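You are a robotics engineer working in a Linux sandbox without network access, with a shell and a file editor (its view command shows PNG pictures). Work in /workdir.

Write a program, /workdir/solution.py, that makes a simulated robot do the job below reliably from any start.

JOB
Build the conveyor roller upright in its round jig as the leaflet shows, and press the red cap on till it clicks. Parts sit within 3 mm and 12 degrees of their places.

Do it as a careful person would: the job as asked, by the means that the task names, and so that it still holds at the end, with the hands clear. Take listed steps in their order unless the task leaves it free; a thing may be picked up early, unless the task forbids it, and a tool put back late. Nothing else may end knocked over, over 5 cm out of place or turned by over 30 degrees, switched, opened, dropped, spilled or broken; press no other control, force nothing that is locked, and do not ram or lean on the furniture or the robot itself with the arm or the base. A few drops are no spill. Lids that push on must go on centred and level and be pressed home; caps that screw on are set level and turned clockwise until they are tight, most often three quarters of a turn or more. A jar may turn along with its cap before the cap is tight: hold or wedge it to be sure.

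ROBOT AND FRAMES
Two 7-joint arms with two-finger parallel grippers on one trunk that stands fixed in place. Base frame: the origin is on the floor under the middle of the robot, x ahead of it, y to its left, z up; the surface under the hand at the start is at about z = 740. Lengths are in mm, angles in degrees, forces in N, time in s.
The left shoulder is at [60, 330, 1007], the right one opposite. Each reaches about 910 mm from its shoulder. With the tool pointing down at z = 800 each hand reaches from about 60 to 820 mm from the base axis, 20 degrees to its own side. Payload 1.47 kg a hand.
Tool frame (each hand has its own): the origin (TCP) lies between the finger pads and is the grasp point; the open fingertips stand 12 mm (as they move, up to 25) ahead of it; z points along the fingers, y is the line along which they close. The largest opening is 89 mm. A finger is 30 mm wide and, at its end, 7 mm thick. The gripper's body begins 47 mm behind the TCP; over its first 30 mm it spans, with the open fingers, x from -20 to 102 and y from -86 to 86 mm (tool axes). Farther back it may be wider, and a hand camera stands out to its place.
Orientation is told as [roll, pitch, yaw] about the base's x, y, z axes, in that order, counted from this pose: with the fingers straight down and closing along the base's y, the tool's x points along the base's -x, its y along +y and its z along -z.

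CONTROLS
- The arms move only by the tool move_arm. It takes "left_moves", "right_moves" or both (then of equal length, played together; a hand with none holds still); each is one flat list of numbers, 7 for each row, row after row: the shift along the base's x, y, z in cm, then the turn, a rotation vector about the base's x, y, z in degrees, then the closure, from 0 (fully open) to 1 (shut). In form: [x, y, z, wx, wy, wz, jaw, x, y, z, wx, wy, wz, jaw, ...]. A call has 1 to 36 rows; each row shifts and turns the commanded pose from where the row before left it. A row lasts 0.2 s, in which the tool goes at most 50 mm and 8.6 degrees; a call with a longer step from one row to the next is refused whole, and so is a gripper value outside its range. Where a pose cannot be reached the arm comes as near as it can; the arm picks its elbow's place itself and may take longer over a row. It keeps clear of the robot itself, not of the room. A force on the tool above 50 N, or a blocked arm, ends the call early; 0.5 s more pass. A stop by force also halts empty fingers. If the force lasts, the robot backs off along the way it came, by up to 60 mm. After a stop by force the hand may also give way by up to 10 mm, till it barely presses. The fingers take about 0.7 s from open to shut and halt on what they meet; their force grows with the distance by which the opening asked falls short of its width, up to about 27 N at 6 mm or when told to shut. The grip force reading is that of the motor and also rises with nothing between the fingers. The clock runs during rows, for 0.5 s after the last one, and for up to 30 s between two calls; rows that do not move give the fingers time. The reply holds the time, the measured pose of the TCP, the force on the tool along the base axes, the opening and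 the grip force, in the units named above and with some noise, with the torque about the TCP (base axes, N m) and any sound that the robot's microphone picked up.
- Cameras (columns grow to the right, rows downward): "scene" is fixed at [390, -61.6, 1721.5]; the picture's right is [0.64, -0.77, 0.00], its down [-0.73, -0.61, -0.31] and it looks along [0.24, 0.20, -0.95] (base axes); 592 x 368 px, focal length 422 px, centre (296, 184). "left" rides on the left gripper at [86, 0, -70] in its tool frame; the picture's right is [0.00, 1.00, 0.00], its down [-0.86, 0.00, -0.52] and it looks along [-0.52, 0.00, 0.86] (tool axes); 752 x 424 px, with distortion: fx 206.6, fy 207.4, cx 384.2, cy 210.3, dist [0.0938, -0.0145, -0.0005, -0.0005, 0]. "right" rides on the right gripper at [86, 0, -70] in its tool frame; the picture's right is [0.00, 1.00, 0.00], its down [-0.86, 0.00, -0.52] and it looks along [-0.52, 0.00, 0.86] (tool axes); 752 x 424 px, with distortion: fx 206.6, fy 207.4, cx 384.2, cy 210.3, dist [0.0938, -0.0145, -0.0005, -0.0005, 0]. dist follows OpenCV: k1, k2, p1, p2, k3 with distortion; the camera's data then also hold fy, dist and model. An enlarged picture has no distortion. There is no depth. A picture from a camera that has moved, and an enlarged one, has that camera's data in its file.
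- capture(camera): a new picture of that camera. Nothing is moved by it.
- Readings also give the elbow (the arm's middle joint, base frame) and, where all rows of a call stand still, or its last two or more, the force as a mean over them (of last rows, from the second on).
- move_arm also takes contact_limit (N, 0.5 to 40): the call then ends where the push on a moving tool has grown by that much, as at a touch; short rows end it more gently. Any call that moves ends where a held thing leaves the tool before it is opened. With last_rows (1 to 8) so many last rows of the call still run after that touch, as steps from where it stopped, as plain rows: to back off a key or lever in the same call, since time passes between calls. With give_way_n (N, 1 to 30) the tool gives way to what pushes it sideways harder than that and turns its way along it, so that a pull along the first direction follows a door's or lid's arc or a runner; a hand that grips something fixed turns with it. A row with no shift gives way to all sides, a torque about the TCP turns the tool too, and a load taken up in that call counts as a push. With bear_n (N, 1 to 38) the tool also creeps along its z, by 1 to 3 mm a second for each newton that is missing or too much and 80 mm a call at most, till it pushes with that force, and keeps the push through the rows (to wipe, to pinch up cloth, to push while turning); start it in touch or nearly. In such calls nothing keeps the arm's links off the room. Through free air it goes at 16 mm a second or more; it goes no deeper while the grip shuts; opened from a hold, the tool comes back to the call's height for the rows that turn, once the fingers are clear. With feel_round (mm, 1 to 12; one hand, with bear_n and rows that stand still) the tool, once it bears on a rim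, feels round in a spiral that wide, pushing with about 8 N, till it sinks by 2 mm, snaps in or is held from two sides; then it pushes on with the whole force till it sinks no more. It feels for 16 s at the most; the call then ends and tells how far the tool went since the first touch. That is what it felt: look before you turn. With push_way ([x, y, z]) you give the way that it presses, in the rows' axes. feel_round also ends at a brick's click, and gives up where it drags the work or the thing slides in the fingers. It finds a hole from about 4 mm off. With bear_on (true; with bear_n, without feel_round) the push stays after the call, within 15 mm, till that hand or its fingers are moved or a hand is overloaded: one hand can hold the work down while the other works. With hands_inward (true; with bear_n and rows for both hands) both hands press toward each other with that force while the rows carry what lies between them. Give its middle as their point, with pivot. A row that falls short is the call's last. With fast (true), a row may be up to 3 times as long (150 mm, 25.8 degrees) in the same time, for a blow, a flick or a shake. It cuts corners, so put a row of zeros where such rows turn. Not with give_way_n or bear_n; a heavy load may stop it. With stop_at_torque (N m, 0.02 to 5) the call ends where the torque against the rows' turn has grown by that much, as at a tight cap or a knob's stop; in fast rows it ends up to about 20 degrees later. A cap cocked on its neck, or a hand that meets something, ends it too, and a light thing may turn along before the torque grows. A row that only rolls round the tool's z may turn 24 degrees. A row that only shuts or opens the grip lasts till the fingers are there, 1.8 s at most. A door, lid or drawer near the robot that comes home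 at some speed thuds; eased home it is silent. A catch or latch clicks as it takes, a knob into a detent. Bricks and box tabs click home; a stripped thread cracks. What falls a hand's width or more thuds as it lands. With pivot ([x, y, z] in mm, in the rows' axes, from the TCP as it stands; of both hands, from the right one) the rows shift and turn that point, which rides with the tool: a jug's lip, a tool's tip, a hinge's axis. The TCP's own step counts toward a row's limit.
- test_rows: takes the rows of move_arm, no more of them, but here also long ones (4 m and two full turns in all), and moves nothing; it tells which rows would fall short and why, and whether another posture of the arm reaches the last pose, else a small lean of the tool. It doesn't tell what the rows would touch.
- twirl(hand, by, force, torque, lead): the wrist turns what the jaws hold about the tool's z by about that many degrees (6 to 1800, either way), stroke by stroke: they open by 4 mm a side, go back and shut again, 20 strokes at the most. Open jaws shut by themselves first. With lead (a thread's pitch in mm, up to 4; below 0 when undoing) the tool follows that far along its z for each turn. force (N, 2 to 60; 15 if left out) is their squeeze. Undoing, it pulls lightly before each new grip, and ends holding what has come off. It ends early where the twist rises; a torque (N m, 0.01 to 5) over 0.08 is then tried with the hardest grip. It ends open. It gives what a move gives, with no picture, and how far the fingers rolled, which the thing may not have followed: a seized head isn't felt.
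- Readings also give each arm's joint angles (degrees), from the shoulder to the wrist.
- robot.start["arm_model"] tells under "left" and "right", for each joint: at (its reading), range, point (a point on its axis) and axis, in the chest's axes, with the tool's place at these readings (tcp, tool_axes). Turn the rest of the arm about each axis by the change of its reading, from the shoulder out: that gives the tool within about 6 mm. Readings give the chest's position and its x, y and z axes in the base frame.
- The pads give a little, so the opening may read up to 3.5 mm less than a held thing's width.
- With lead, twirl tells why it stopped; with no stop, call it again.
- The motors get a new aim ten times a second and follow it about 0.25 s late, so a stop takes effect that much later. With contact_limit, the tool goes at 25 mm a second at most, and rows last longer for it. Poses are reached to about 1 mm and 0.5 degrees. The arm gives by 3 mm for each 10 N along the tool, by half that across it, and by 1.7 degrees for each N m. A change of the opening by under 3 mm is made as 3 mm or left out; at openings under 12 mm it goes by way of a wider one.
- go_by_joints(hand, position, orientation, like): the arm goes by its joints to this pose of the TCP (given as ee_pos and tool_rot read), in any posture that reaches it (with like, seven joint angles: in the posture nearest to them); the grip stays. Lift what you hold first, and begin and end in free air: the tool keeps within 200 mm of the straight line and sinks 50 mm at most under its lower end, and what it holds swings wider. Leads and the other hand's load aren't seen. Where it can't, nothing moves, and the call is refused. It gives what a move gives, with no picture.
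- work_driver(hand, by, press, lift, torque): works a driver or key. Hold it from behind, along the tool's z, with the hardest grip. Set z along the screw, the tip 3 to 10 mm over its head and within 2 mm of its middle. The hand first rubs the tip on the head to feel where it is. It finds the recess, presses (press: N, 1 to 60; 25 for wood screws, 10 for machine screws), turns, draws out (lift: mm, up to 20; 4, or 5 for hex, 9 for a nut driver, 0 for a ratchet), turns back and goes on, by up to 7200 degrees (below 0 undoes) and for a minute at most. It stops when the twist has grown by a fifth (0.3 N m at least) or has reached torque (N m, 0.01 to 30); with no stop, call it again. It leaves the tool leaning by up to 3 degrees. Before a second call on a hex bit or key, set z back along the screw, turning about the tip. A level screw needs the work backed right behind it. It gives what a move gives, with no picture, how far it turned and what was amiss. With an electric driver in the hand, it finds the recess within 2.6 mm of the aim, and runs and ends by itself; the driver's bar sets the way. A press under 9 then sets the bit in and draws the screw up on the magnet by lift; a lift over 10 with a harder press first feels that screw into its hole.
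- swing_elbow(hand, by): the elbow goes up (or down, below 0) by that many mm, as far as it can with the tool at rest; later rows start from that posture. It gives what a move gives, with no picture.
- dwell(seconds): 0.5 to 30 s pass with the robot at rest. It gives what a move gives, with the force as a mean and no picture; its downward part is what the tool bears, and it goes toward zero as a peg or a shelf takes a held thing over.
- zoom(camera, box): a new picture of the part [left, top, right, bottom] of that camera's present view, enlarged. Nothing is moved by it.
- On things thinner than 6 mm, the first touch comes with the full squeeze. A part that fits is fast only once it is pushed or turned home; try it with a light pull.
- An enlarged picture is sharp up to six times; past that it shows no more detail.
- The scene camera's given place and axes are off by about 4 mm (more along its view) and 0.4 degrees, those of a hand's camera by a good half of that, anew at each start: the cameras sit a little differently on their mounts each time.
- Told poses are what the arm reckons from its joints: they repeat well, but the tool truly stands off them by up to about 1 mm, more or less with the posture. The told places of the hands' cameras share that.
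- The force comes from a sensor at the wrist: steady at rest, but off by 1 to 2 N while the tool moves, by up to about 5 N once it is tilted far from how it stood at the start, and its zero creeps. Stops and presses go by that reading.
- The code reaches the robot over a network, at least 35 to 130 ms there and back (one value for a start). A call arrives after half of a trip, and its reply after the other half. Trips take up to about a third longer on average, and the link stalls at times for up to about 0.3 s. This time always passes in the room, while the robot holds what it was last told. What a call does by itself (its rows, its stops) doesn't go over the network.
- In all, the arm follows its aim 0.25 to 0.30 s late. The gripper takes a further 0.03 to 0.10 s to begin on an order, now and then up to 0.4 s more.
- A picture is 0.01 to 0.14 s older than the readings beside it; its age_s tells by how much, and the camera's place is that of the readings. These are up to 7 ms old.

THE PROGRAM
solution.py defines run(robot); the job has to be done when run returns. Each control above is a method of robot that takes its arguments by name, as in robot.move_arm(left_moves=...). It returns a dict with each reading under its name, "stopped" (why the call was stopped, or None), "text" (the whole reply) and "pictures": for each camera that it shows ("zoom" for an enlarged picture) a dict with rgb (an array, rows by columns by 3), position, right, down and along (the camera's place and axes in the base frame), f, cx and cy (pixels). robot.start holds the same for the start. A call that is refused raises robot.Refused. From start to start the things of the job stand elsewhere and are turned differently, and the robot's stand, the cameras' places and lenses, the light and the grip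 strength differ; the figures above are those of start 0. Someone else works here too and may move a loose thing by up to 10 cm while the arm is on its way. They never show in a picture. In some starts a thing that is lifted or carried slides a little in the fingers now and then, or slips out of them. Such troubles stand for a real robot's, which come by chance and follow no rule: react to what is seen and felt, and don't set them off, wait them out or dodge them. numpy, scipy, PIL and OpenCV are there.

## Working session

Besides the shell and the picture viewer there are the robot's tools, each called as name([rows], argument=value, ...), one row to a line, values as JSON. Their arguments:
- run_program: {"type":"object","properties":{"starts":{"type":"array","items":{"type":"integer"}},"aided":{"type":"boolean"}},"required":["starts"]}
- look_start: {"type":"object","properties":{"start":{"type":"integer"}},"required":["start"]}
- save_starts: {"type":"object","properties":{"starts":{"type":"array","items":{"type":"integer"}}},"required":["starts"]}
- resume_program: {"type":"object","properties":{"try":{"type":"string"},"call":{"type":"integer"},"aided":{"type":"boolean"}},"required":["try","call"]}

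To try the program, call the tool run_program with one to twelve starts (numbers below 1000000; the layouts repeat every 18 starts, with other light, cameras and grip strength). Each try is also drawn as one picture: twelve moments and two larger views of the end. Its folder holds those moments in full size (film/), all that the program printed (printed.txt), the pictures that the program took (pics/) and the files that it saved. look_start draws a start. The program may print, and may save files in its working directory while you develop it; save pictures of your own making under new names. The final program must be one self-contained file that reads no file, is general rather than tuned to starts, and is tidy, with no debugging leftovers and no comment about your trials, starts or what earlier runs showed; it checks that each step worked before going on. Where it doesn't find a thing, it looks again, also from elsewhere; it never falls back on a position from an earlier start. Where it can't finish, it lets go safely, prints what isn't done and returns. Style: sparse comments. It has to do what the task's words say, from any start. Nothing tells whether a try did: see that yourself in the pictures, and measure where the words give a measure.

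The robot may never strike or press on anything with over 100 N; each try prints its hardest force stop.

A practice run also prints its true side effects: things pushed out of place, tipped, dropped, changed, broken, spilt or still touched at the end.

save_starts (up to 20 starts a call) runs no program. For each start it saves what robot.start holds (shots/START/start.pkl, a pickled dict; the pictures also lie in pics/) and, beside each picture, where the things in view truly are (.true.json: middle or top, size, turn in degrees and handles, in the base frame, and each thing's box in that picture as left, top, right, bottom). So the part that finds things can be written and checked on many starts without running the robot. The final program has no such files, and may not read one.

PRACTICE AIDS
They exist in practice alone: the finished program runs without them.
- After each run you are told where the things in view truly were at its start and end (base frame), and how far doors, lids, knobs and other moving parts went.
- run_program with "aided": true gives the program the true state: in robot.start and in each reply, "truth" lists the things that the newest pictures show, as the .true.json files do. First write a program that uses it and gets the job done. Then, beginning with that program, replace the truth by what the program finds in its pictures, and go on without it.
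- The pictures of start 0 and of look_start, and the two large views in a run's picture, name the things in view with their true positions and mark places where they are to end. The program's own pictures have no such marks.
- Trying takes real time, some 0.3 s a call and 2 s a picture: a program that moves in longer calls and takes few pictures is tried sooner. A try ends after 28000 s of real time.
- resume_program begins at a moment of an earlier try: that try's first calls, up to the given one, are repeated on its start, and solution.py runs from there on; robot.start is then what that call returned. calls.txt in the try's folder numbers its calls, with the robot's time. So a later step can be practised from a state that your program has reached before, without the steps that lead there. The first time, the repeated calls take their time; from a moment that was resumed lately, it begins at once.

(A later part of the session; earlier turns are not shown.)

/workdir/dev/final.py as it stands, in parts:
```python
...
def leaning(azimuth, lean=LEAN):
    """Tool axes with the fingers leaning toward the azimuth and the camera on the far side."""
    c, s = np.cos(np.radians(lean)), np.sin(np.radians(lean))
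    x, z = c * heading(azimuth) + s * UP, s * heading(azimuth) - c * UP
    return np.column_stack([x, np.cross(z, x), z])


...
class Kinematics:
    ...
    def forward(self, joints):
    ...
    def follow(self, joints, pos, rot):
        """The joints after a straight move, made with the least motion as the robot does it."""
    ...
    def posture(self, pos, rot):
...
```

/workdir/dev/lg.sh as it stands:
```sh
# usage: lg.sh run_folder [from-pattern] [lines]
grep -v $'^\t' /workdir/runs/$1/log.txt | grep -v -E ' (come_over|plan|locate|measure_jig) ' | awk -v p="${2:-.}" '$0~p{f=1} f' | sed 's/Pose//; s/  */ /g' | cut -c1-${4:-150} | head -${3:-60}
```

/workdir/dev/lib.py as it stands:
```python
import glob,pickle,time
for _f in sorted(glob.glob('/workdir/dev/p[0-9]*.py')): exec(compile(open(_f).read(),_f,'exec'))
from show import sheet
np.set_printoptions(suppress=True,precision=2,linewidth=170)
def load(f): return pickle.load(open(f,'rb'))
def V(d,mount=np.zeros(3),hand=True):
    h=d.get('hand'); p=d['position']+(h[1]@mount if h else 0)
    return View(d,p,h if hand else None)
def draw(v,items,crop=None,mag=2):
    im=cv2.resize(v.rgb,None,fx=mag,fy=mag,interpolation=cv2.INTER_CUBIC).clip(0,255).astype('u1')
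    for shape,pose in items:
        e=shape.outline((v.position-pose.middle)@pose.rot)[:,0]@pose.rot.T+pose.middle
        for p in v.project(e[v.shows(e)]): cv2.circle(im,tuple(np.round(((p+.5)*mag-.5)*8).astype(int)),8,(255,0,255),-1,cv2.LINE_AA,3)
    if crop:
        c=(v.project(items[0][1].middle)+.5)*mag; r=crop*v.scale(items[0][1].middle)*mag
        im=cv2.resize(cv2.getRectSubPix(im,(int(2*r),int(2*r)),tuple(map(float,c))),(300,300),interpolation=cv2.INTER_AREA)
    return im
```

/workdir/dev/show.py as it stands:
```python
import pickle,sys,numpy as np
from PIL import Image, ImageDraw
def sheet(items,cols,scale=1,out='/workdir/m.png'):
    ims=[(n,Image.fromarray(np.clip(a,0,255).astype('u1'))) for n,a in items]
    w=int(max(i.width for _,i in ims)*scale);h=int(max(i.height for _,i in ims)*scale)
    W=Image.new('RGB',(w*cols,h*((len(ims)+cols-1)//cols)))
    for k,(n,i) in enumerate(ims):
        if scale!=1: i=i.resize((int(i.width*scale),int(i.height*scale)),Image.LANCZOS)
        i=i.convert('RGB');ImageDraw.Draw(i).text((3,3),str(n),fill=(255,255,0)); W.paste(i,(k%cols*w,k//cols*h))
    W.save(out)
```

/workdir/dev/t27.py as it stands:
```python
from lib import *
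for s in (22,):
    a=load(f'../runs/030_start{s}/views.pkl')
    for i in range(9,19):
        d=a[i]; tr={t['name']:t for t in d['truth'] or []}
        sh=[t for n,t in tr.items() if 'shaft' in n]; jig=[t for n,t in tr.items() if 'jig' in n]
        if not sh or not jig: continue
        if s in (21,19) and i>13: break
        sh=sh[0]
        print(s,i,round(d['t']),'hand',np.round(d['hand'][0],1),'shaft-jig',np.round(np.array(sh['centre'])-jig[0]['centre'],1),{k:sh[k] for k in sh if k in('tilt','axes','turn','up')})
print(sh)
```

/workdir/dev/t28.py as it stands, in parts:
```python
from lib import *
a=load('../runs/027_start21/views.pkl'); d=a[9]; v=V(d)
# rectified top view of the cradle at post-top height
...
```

```bash
cd /workdir/dev; grep -v $'^\t' ../runs/030_start22/log.txt | grep -A22 -m1 'stand_shaft' | sed 's/Pose//; s/  */ /g' | cut -c1-170; sed -i 's/for s in (18,22,24,21,19):/for s in (22,):/; s/027_start/030_start/' t27.py; python3 t27.py | head -10; grep -E 'measure_jig|DROPPED' ../runs/030_start37/log.txt | sed 's/Pose//; s/  */ /g' | cut -c1-110 | head -12
```

```text
 112.5 198 stand_shaft Reach(left [637.0, -234.0, 849.0] az 320 lean 78 cost 10)
 118.7 205 measure_jig -> ([649.7, -245.7, 766.0] tilt 0.0@0 spin 0.0 m 0.60) v10
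 118.7 208 look_in_hand -> view11 held [0.8, -0.0, 14.3] lean 78.0 roll 0.0 m 0.46 w 11.2
 132.8 230 look_in_hand -> view12 held [0.8, -0.1, 14.3] lean 78.0 roll 0.0 m 0.44 w 11.2
 148.4 258 look_in_hand -> view13 held [0.9, -0.0, 14.3] lean 78.0 roll 0.0 m 0.48 w 11.2
 164.4 288 look_in_hand -> view14 held [0.9, -0.0, 14.3] lean 78.0 roll 0.0 m 0.45 w 11.2
 178.6 311 look_in_hand -> view15 held [0.9, -0.0, 14.2] lean 78.0 roll 0.0 m 0.50 w 11.2
 192.9 335 look_in_hand -> view16 held [0.9, -0.1, 14.5] lean 78.0 roll -0.0 m 0.47 w 11.2
 208.4 361 look_in_hand -> view17 held [0.9, -0.0, 14.3] lean 78.0 roll -0.0 m 0.51 w 11.2
 228.5 397 look_in_hand -> view18 held [0.9, -0.0, 14.3] lean 78.0 roll -0.0 m 0.48 w 11.2
 231.7 402 stand_shaft !! Setback('the shaft does not go into the jig') 
 231.7 402 free_hands
 231.7 402 put_aside
 231.7 402 way_down -> Reach(left [671.0, 151.0, 774.0] az 360 lean -12 cost 37) 
 231.7 402 come_over left [670.7, 151.0, 809.1] R
 249.9 424 put_aside -> ([669.0, 151.3, 751.3] tilt 90.0@-0 spin 0.0 m 0.48) 
 249.9 424 survey
 249.9 424 come_over left [633.6, 150.3, 1066.8] R
 253.3 427 come_over right [633.6, -69.7, 1066.8] R
 259.9 451 take_stock -> board [574.1, -308.9] [876.8, 389.9] 745.5
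 259.9 451 add shaft True
 259.9 451 come_over right [613.1, -250.9, 905.4] R
 280.6 465 measure_jig -> ([648.8, -243.9, 766.0] tilt 0.0@0 spin 0.0 m 0.80) v21
22 9 112 hand [650.4  36.4 831.8] shaft-jig [  1. 283.  51.] {'tilt': 90}
22 10 119 hand [ 674.9 -134.3  896.1] shaft-jig [ 36. 101. 127.] {'tilt': 0}
22 11 119 hand [ 674.9 -134.3  896.1] shaft-jig [ 36. 101. 127.] {'tilt': 0}
22 12 133 hand [ 638.9 -236.2  872.7] shaft-jig [  1.  -1. 103.] {'tilt': 1}
22 13 148 hand [ 636.3 -234.9  872.6] shaft-jig [ -2.   1. 103.] {'tilt': 0}
22 14 164 hand [ 640.6 -238.2  872.8] shaft-jig [  2.  -3. 103.] {'tilt': 0}
22 15 179 hand [ 640.9 -234.3  872.7] shaft-jig [  3.   1. 103.] {'tilt': 0}
22 16 193 hand [ 636.8 -238.8  872.6] shaft-jig [ -1.  -3. 103.] {'tilt': 0}
22 17 208 hand [ 634.7 -232.8  872.9] shaft-jig [ -4.   3. 103.] {'tilt': 0}
22 18 228 hand [ 642.5 -238.8  872.7] shaft-jig [  4.  -3. 103.] {'tilt': 0}
 115.4 198 DROPPED shaft [548. 2. 853.]
 132.3 213 measure_jig -> ([701.9, -19.0, 767.2] tilt 0.0@0 spin 0.0 m 0.80) v12
 146.8 239 measure_jig -> ([701.6, -19.0, 767.2] tilt 0.0@0 spin 0.0 m 0.81) v13
 151.0 243 measure_jig -> ([701.5, -18.9, 767.2] tilt 0.0@0 spin 0.0 m 0.79) v14
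 197.5 305 measure_jig -> ([702.0, -19.1, 767.1] tilt 0.0@0 spin 0.0 m 0.68) v18
 225.4 346 measure_jig -> ([702.0, -19.1, 767.1] tilt 0.0@0 spin 0.0 m 0.68) v21
 289.9 421 measure_jig -> ([702.0, -19.1, 766.9] tilt 0.0@0 spin 0.0 m 0.68) v28
 319.5 453 DROPPED white spacer [638. 52. 871.]
 338.2 471 measure_jig -> ([702.0, -19.1, 766.9] tilt 0.0@0 spin 0.0 m 0.68) v34
 342.9 477 measure_jig -> ([702.0, -19.1, 766.9] tilt 0.0@0 spin 0.0 m 0.68) v35
 403.0 550 measure_jig -> ([702.0, -19.1, 766.7] tilt 0.0@0 spin 0.0 m 0.68) v41
 435.5 582 DROPPED black wheel [556. 128. 857.]
```

```bash
cd /workdir/dev; cat > t28.py <<'E'
from lib import *
seen={}
for s in (18,22,41):
    for d in load(f'../runs/030_start{s}/views.pkl'):
        for t in d['truth'] or []:
            if not any(w in t['name'] for w in ('roller ','wheel','spacer','gear','bush','cap')) or 'leaflet' in t['name']: seen.setdefault((s,t['name'],tuple(t['centre'])[1:]),t)
for k,t in seen.items(): print(k[0],t['name'],t['centre'],t['size'],t['yaw'],t.get('foot_top_z'))
st=load('../shots/0/start.pkl'); K=Kinematics(st,'left')
for pos,az in (((614.8,11.8,774.5),310),((621.1,127.9,774),320),((618,124.2,774),340)):
    pos=np.array(pos); rot=leaning(az); j,_=K.posture(pos,rot); hi=np.r_[pos[:2],1012]
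    j2=K.follow(j,hi,rot)
    for q in (j,j2):
        p=K.forward(q)[2]; print(az,np.round(q),'elbow',np.round(p[3]),'p4',np.round(p[4]),'wrist',np.round(p[5]))
E
python3 t28.py
```

```text
18 blue resist-coated plate [222.0, 610.0, 1052.0] [295.0, 200.0, 1.0] -90.0 [953.0, 1152.0]
18 plate cassette [140.0, 610.0, 979.0] [250.0, 263.0, 68.0] -90.0 [945.0, 1013.0]
18 conveyor roller leaflet [977.0, 103.0, 873.0] [420.0, 193.0, 265.0] -90.0 [740.0, 1005.0]Traceback (most recent call last):
  File "/workdir/dev/t28.py", line 7, in <module>
    for k,t in seen.items(): print(k[0],t['name'],t['centre'],t['size'],t['yaw'],t.get('foot_top_z'))
                                                              ~^^^^^^^^
KeyError: 'size'
```

View /workdir/runs/030_start22/film.png

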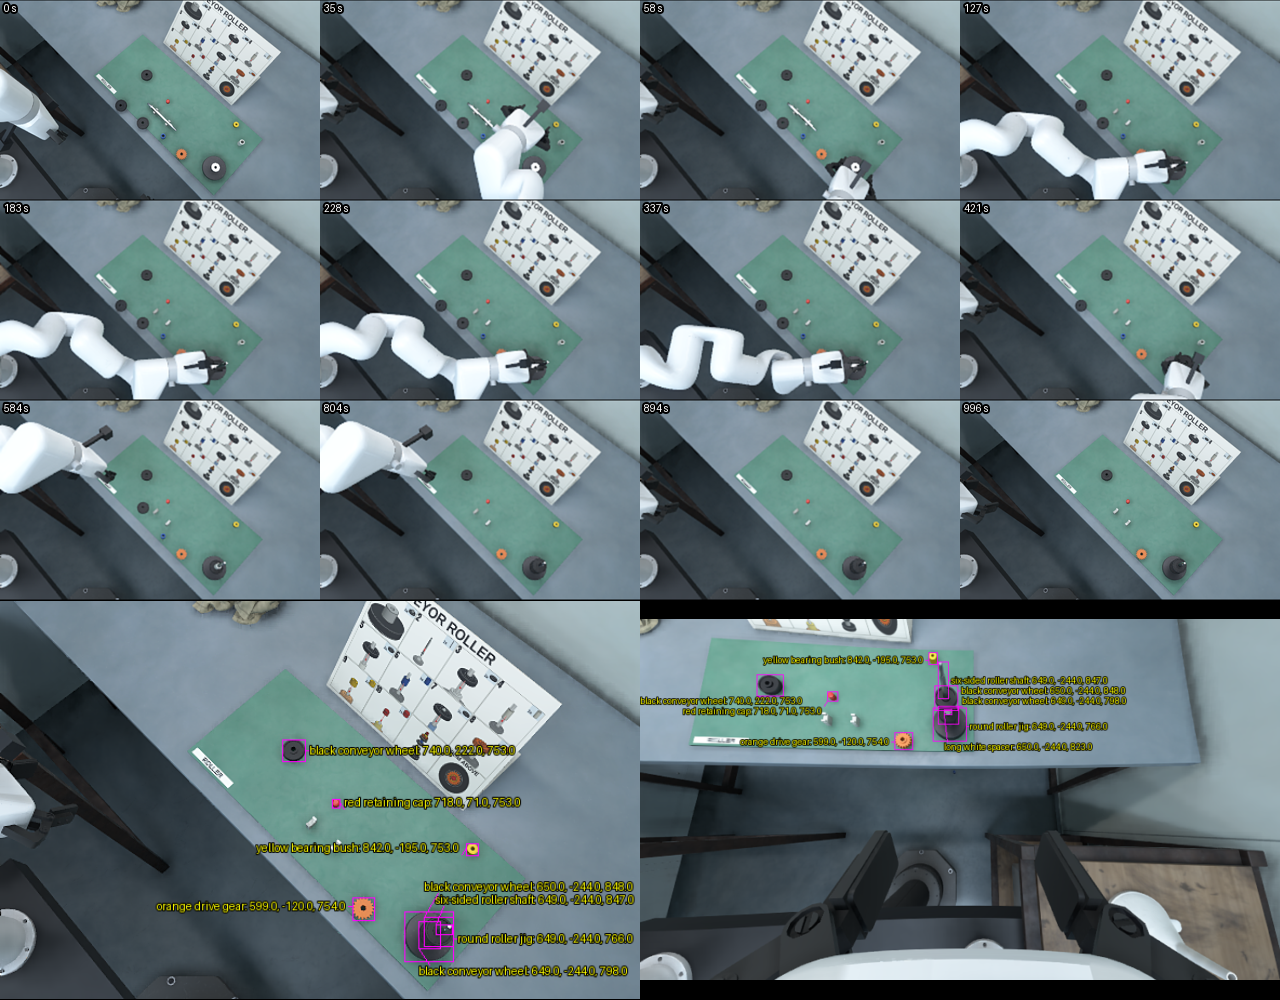

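```bash
cd /workdir/dev; sed -i "s/t\['size'\],t\['yaw'\]/t.get('size'),t.get('yaw')/" t28.py; python3 t28.py | sort -u | cut -c1-170
```

```text
18 beige work t-shirt [925.0, 586.0, 781.0] None None None
18 blue resist-coated plate [209.0, 610.0, 1053.0] [295.0, 200.0, 1.0] -90.0 [953.0, 1153.0]
18 blue resist-coated plate [222.0, 610.0, 1052.0] [295.0, 200.0, 1.0] -90.0 [953.0, 1152.0]
18 conveyor roller leaflet [977.0, 103.0, 873.0] [420.0, 193.0, 265.0] -90.0 [740.0, 1005.0]
18 plate cassette [140.0, 610.0, 979.0] [250.0, 263.0, 68.0] -90.0 [945.0, 1013.0]
22 blue resist-coated plate [272.0, 660.0, 1052.0] [295.0, 200.0, 1.0] -90.0 [953.0, 1152.0]
22 conveyor roller leaflet [1000.0, 78.0, 873.0] [420.0, 193.0, 265.0] -92.0 [740.0, 1005.0]
22 plate cassette [190.0, 660.0, 979.0] [250.0, 263.0, 68.0] -90.0 [945.0, 1013.0]
310 [  9.  45.   9. 114. -49. -27.  16.] elbow [ 300.  285. 1177.] p4 [483. 202. 890.] wrist [483. 202. 890.]
310 [-45.  39.  78. 115. -52.  17.  10.] elbow [ 234.  431. 1227.] p4 [ 476.  197. 1126.] wrist [ 476.  197. 1126.]
320 [  1.  40.   5. 124. -44. -33.  12.] elbow [ 289.  320. 1197.] p4 [454. 288. 888.] wrist [454. 288. 888.]
320 [-67.  40.  88. 124. -57.  17.  14.] elbow [ 182.  484. 1230.] p4 [ 457.  291. 1127.] wrist [ 457.  291. 1127.]
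340 [ 21.  37.  -0. 131.   0. -36.   0.] elbow [ 266.  253. 1208.] p4 [400. 204. 887.] wrist [400. 204. 887.]
340 [ 26.   1.  -6. 132.  -1.   1.   1.] elbow [ 114.  310. 1299.] p4 [ 400.  205. 1125.] wrist [ 400.  205. 1125.]
41 beige work t-shirt [875.0, 586.0, 781.0] None None None
41 blue resist-coated plate [172.0, 610.0, 1052.0] [295.0, 200.0, 1.0] -90.0 [953.0, 1152.0]
41 conveyor roller leaflet [936.0, 62.0, 873.0] [420.0, 193.0, 265.0] -90.0 [740.0, 1005.0]
41 plate cassette [90.0, 610.0, 979.0] [250.0, 263.0, 68.0] -90.0 [945.0, 1013.0]
```

```bash
cd /workdir/dev; sh lg.sh 030_start36 'DROPPED' 30 150 | grep -v -E 'free_hands|survey|take_stock'; echo; grep -v $'^\t' ../runs/030_start39/log.txt | grep -B9 -A12 -m1 'missed' | grep -v -E 'come_over|measure_jig' | sed 's/Pose//; s/  */ /g' | cut -c1-170; cat > t28.py <<'E'
from lib import *
a=load('../runs/030_start36/views.pkl')
ims=[(f"36 {i} t{d['t']:.0f}",d['rgb']) for i,d in list(enumerate(a))[-1:]]
a=load('../runs/030_start39/views.pkl')
import re
t=float([l for l in open('../runs/030_start39/log.txt') if 'missed' in l][0].split()[0])
ims+=[(f"39 {i} t{d['t']:.0f}",d['rgb']) for i,d in enumerate(a) if d['t']<t][-1:]
sheet(ims,2,1.0)
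E
python3 t28.py && echo ok
```

```text
 112.8 205 DROPPED shaft [586. 18. 841.]
 112.8 205 stand_shaft !! Setback('dropped on purpose') 
 126.7 236 add shaft True
 147.2 251 approach shaft ([655.8, 13.3, 758.0] tilt 90.0@-89 spin 0.6 m 0.32)
 154.7 267 approach -> [([659.5, 13.0, 758.0] tilt 90.0@-89 spin 1.2 m 0.37), None] 
 154.7 267 make_room shaft ([659.5, 13.0, 758.0] tilt 90.0@-89 spin 1.2 m 0.37)
 154.7 268 shift_aside blue spacer ([560.1, -2.8, 754.8] tilt 0.3@45 spin 60.0 m 0.49)
 154.7 268 approach blue spacer ([560.1, -2.8, 754.8] tilt 0.3@45 spin 60.0 m 0.49)
 168.3 278 approach -> [([559.8, -2.1, 755.0] tilt 0.0@0 spin 0.0 m 0.87), Reach(right [553.0, -6.0, 773.0] az 30 lean 47 cost 5)] 
 168.3 278 pick blue spacer ([559.8, -2.1, 755.0] tilt 0.0@0 spin 0.0 m 0.87) Reach(right [553.0, -6.0, 773.0] az 30 lean 47 cost 5)
 172.0 281 refine -> ([560.2, -2.2, 755.0] tilt 0.0@141 spin 0.0 m 0.86) 
 186.0 294 pick -> ([560.2, -2.2, 755.0] tilt 0.0@141 spin 0.0 m 0.86) 
 186.0 294 put_aside
 186.0 294 way_down -> Reach(right [736.0, -100.0, 774.0] az 20 lean 47 cost 2) 
 198.3 309 put_aside -> ([742.6, -97.1, 755.4] tilt 0.2@-179 spin 49.9 m 1.00) 
 198.3 309 approach shaft ([659.5, 13.0, 758.4] tilt 90.0@-89 spin 1.2 m 0.37)
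 205.1 322 approach -> [([659.7, 13.1, 758.4] tilt 90.0@-89 spin 1.1 m 0.37), None] 
 205.1 322 make_room shaft ([659.7, 13.1, 758.4] tilt 90.0@-89 spin 1.1 m 0.37)
 205.1 323 shift_aside yellow bush ([641.5, -99.7, 751.3] tilt 0.7@-146 spin 60.0 m 0.82)
 205.1 323 approach yellow bush ([641.5, -99.7, 751.3] tilt 0.7@-146 spin 60.0 m 0.82)
 219.9 335 approach -> [([643.5, -101.5, 751.4] tilt 0.0@173 spin 60.0 m 0.90), Reach(right [639.0, -107.0, 774.0] az 50 lean 47 cost 49)] 
 219.9 335 pick yellow bush ([643.5, -101.5, 751.4] tilt 0.0@173 spin 60.0 m 0.90) Reach(right [639.0, -107.0, 774.0] az 50 lean 47 cost 49)
 223.4 338 refine -> ([643.4, -100.9, 751.4] tilt 0.0@-28 spin 60.0 m 0.88) 
 237.4 351 pick -> ([643.4, -100.9, 751.4] tilt 0.0@-28 spin 60.0 m 0.88) 
 237.4 351 put_aside
 237.4 351 way_down -> Reach(right [561.0, -125.0, 774.0] az 20 lean 47 cost 3) 
 240.8 354 DROPPED yellow bush [ 581. -110. 818.]

 740.3 958 put_aside -> ([669.6, -99.9, 754.2] tilt 90.0@-50 spin 0.0 m 1.00) 
 740.3 958 approach red cap ([669.6, -99.9, 754.2] tilt 90.0@-50 spin 0.0 m 1.00)
 740.3 958 plan -> Reach(right [676.0, -108.0, 773.0] az 310 lean -4 cost 106) 
 745.8 968 locate -> ([672.6, -102.5, 754.2] tilt 90.0@-48 spin 41.6 m 0.59) 
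 745.8 968 plan -> Reach(right [679.0, -110.0, 773.0] az 312 lean -4 cost 104) 
 745.8 968 approach -> [([672.6, -102.5, 754.2] tilt 90.0@-48 spin 41.6 m 0.59), Reach(right [679.0, -110.0, 773.0] az 312 lean -4 cost 104)] 
 745.8 968 pick red cap ([672.6, -102.5, 754.2] tilt 90.0@-48 spin 41.6 m 0.59) Reach(right [679.0, -110.0, 773.0] az 312 lean -4 cost 104)
 752.7 972 refine -> ([672.3, -102.4, 754.2] tilt 90.0@-48 spin 41.5 m 0.72) 
 764.8 988 pick !! Setback('the fingers missed the red cap') 
 764.8 988 free_hands
 770.5 992 survey
 784.2 1004 take_stock -> board [525.2, -359.3] [826.7, 339.6] 746.1
 784.2 1004 add red cap True
 792.9 1012 approach red cap ([619.8, -19.9, 753.3] tilt 3.2@-85 spin 0.0 m 0.46)
 792.9 1012 plan -> Reach(right [615.0, -26.0, 775.0] az 50 lean 47 cost 80) 
ok
```

View /workdir/m.png

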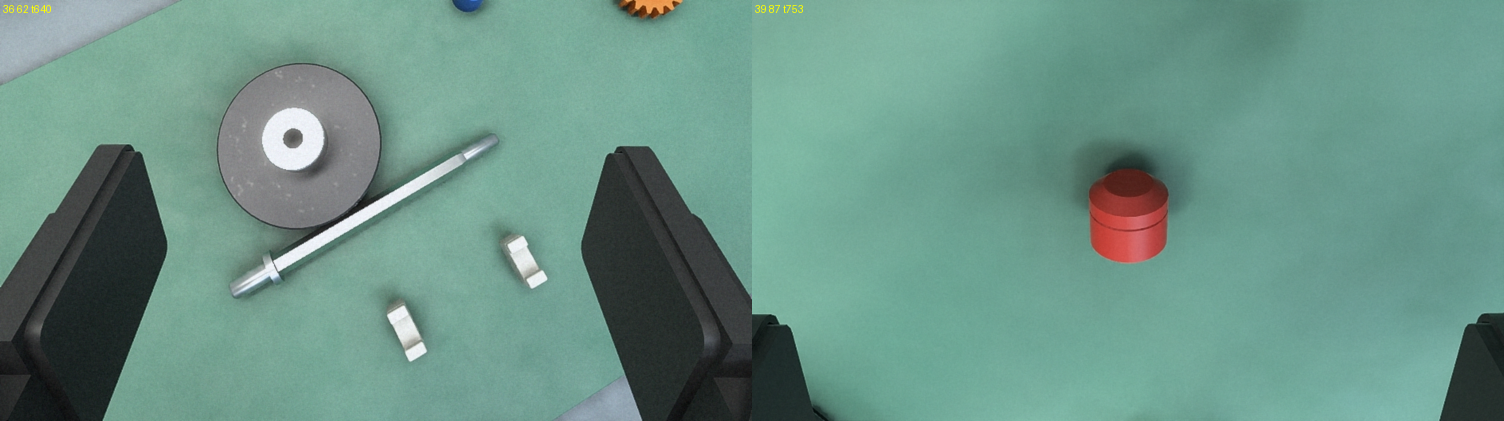

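```bash
cd /workdir/dev && wc -l p*.py tail*.py && cat p2_arm.py
```

```text
    95 p1_geom.py
   213 p2_arm.py
   249 p3_view.py
   260 p4_parts.py
   477 p5_bench.py
   563 p6_job.py
    76 tail.py
   100 taildrop.py
  2033 total

# ---------------------------------------------------------------- arms

class Kinematics:
    def __init__(self, start, side):
        model = start["arm_model"][side]
        chest, axes = np.array(start["chest position"]), np.array(start["chest axes"])
        self.zero = np.array(model["at"])
        self.limits = np.array(model["range"]).T
        self.points = np.array(model["point"]) @ axes + chest
        self.axes = unit(np.array(model["axis"]) @ axes)
        self.tcp = np.array(model["tcp"]) @ axes + chest
        self.tool = (np.array(model["tool_axes"]) @ axes).T
        self.shoulder = self.points[0]
        to_wrist = (self.points[5] - self.tcp) @ self.tool
        self.hand_length, self.wrist_offset = -to_wrist[2], length(to_wrist[:2])
        self.outward = np.sign(self.shoulder[1] - chest[1])

    def forward(self, joints):
        rot, shift, points, axes = np.eye(3), np.zeros(3), [], []
        for point, axis, change in zip(self.points, self.axes, joints - self.zero):
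            points.append(rot @ point + shift)
            axes.append(rot @ axis)
            step = turn(axis * change)
            shift = shift + rot @ (point - step @ point)
            rot = rot @ step
        return rot @ self.tcp + shift, rot @ self.tool, np.array(points), np.array(axes)

    def wrist(self, pos, rot):
        """About where the back of the hand and the wrist, which is set off to its side, are for a pose."""
        back = pos - self.hand_length * rot[:, 2]
        return back, back + self.wrist_offset * rot[:, :2] @ unit((self.shoulder - back) @ rot[:, :2])

    def elbow_out(self, points):
        return self.outward * (points[3, 1] - self.shoulder[1])

    def bulge(self, *postures):
        """How far out the elbow gets on a way through the postures."""
        return max(self.elbow_out(self.forward(joints)[2])
                   for a, b in zip(postures, postures[1:]) for joints in np.linspace(a, b, 7))

    def solve(self, pos, rot, seed):
        """Joints for a pose, with the elbow up and off the room at the robot's side."""
        joints = np.array(seed, float)
        liking = np.diag([0.0, 0.0, 1.0, 0.0, 0.45, 0.0, 0.0])
        for _ in range(60):
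            at, axes_at, points, axes = self.forward(joints)
            miss = np.r_[pos - at, 4 * turn_of(rot @ axes_at.T)]
            pose_rates = np.vstack([np.radians(np.cross(axes, at - points)).T, 4 * axes.T])
            out = max(self.elbow_out(points) + 10, 0.0)
            out_rates = np.zeros(7)
            if out:
                out_rates[:3] = self.outward * np.radians(np.cross(axes, points[3] - points))[:3, 1]
            step = np.linalg.lstsq(np.vstack([20 * pose_rates, liking, 2 * out_rates, np.eye(7)]),
                                   np.r_[20 * miss, -liking @ joints, -2 * out, np.zeros(7)], rcond=None)[0]
            step *= min(1.0, 15 / max(np.abs(step).max(), 1e-9))
            joints = np.clip(joints + step, self.limits[0] + 6, self.limits[1] - 6)
            if np.abs(step).max() < 0.2:
                break
        stretch = length(points[5] - points[0])
        if length(miss) > 1.5 or self.elbow_out(points) > 25 or stretch > 644:
            return None
        return joints, length(liking @ joints) + max(stretch - 620, 0)

    def follow(self, joints, pos, rot):
        """The joints after a straight move, made with the least motion as the robot does it."""
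        for _ in range(60):
            at, axes_at, points, axes = self.forward(joints)
            miss = np.r_[pos - at, 4 * turn_of(rot @ axes_at.T)]
            if length(miss) < 0.1:
                return joints
            rates = np.vstack([np.radians(np.cross(axes, at - points)).T, 4 * axes.T])
            step = np.linalg.lstsq(rates, miss * min(1.0, 12 / length(miss)), rcond=None)[0]
            joints = np.clip(joints + np.clip(step, -10, 10), self.limits[0] + 3, self.limits[1] - 3)
        return None

    def posture(self, pos, rot):
        bearing = azimuth_of(pos - self.shoulder)
        twist = wrap(bearing - azimuth_of(np.cross(UP, rot[:, 1])))
        lean = np.degrees(np.arcsin(rot[:, 2] @ heading(bearing)))
        side = -self.outward
        found = [self.solve(pos, rot, [side * bearing, 25, 0, 105, roll, 55 - lean, side * twist - roll])
                 for roll in (0, 60, -60)]
        return min((f for f in found if f), key=lambda f: f[1], default=(None, np.inf))


class Arm:
    def __init__(self, robot, side):
        self.robot, self.side = robot, side
        self.kinematics = Kinematics(robot.start, side)
        self.lens = robot.start["pictures"][side]
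        self.mount, self.unloaded = np.zeros(3), np.zeros(3)
        self.opening = FULL_OPENING
        self.parked = self.clicked = False
        self.note(robot.start)
        self.aim, self.aim_rot = self.pos, self.rot

    def note(self, reply):
        def reading(name):
            return np.array(reply[f"{self.side}_{name}"], float)
        self.pos = reading("ee_pos")
        self.rot = Rotation.from_euler("xyz", reading("tool_rot"), degrees=True).as_matrix() @ TOOL_AT_REST
        self.force = reading("mean force" if f"{self.side}_mean force" in reply else "force")
        self.width = float(reading("grip_width"))
        self.joints = reading("joint angles")
        self.stopped = reply["stopped"]
        self.clicked |= bool(re.search(r"heard:.*(snap|click)", reply["text"]))

    def move(self, pos=None, rot=None, opening=None, step=40.0, rest=0, **options):
        """A straight move. Returns False if it was stopped on the way."""
        pos = self.aim if pos is None else np.asarray(pos, float)
        rot = self.aim_rot if rot is None else rot
        self.opening = self.opening if opening is None else min(opening, FULL_OPENING)
        closure = 1 - self.opening / FULL_OPENING
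        start, shift, spin = self.aim, pos - self.aim, turn_of(rot @ self.aim_rot.T)
        count = int(max(1, np.ceil(length(shift) / step), np.ceil(length(spin) / min(7.0, step))))
        rows = [[*shift / count / 10, *spin / count, closure]] * count + [[0] * 6 + [closure]] * rest
        self.aim, self.aim_rot = pos, rot
        for first in range(0, len(rows), 36):
            flat = [float(v) for row in rows[first:first + 36] for v in row]
            self.note(self.robot.move_arm(**{f"{self.side}_moves": flat}, **options))
            if self.stopped:
                if length(spin) > 1 or length(shift) < 1:
                    self.aim, self.aim_rot = self.pos, self.rot
                else:
                    self.aim = start + unit(shift) * ((self.pos - start) @ unit(shift))
                return False
        return True

    def go(self, pos=None, rot=None, **options):
        """A straight move that is meant to touch nothing."""
        if not self.move(pos, rot, **options):
            raise Setback(f"the {self.side} hand was stopped: {self.stopped}")

    def shift(self, by, **options):
        return self.move(self.aim + by, **options)

    def press_down(self, force, rows=6, aside=0.0):
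        """Bears straight down with a force. Returns how far the hand sank."""
        before, force = self.pos[2], float(np.clip(force + self.unloaded[2], 1, 38))
        self.move(self.aim + aside, rest=rows - 1, bear_n=force, push_way=[0, 0, -1])
        self.aim = self.pos
        return before - self.pos[2]

    def ease_in(self):
        """Presses a held pin into the hole under it, giving way where the hole's edge pushes it aside."""
        push = np.zeros(3)
        for _ in range(9):
            sunk = self.press_down(7, aside=push / max(5, length(push) / 0.7))
            push = (self.force - self.unloaded) * [1, 1, 0]
            if sunk < 2 and length(push) < 1.2:
                break

    def settle(self, pos, rot=None, within=0.5):
        """Moves to pos and takes out what the joints' friction leaves."""
        self.go(pos, rot, step=20, rest=2)
        for _ in range(4):
            if length((pos - self.pos)[:2]) < within:
                break
            self.go(self.aim + 0.7 * (pos - self.pos), rest=2)
        self.unloaded = self.force

    def travel(self, pos, rot, toward=None):
        """A move by the joints through free air, into a posture that suits going straight on to `toward`."""
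        joints, _ = self.kinematics.posture(pos if toward is None else toward, rot)
        if joints is not None:
            joints = self.kinematics.follow(joints, pos, rot)
        if joints is None:
            raise Setback(f"the {self.side} arm does not reach {np.round(pos)}")
        self.parked = False
        rolled = np.where([1, 0, 1, 0, 1, 0, 1], joints, self.joints)
        if self.kinematics.bulge(self.joints, joints) > max(85, self.kinematics.bulge(self.joints, rolled, joints) + 5):
            self.swing_by(rolled, pos)
        for stages in (1, 4, 12):
            for between in np.linspace(self.joints, joints, stages + 1)[1:-1]:
                self.swing_by(between, pos)
            if self.try_swing(pos, rot, joints):
                return
        self.go(pos, rot)
        if length(self.pos - pos) > 10:
            self.aim, self.aim_rot = self.pos, self.rot
            raise Setback(f"the {self.side} arm finds no way to {np.round(pos)}")

    def swing_by(self, joints, goal):
        at, axes, _, _ = self.kinematics.forward(joints)
        at[2] = max(at[2], min(goal[2], self.pos[2]))
        self.try_swing(at, axes, joints)

    def try_swing(self, pos, rot, joints):
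        angles = Rotation.from_matrix(rot @ TOOL_AT_REST).as_euler("xyz", degrees=True)
        try:
            self.note(self.robot.go_by_joints(hand=self.side, position=pos.tolist(), orientation=angles.tolist(),
                                              like=joints.tolist()))
        except self.robot.Refused:
            return False
        self.aim, self.aim_rot = (self.pos, self.rot) if self.stopped else (pos, rot)
        if self.stopped:
            raise Setback(f"the {self.side} arm was stopped: {self.stopped}")
        return True

    def look(self, point, zoom):
        """An enlarged picture round a point."""
        x, y, depth = CAMERA_AXES @ ((point - self.pos) @ self.rot - CAMERA_PLACE - self.mount)
        square = (x * x + y * y) / depth ** 2
        bend = 1 + np.dot(self.lens.get("dist", [0, 0])[:2], [square, square ** 2])
        middle = np.array([self.lens["cx"], self.lens["cy"]]) + self.lens["f"] * bend * np.array([x, y]) / depth
        size = np.array(self.lens["rgb"].shape[1::-1], float)
        half = size / 2 / zoom
        middle = np.clip(middle, half + 0.01, size - half - 0.01)
        picture = self.robot.zoom(camera=self.side, box=np.r_[middle - half, middle + half].tolist())["pictures"]["zoom"]
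        rot = np.column_stack([picture["right"], picture["down"], picture["along"]]) @ CAMERA_AXES
        return View(picture, self.pos + rot @ (CAMERA_PLACE + self.mount), (self.pos, rot, self.width))
```

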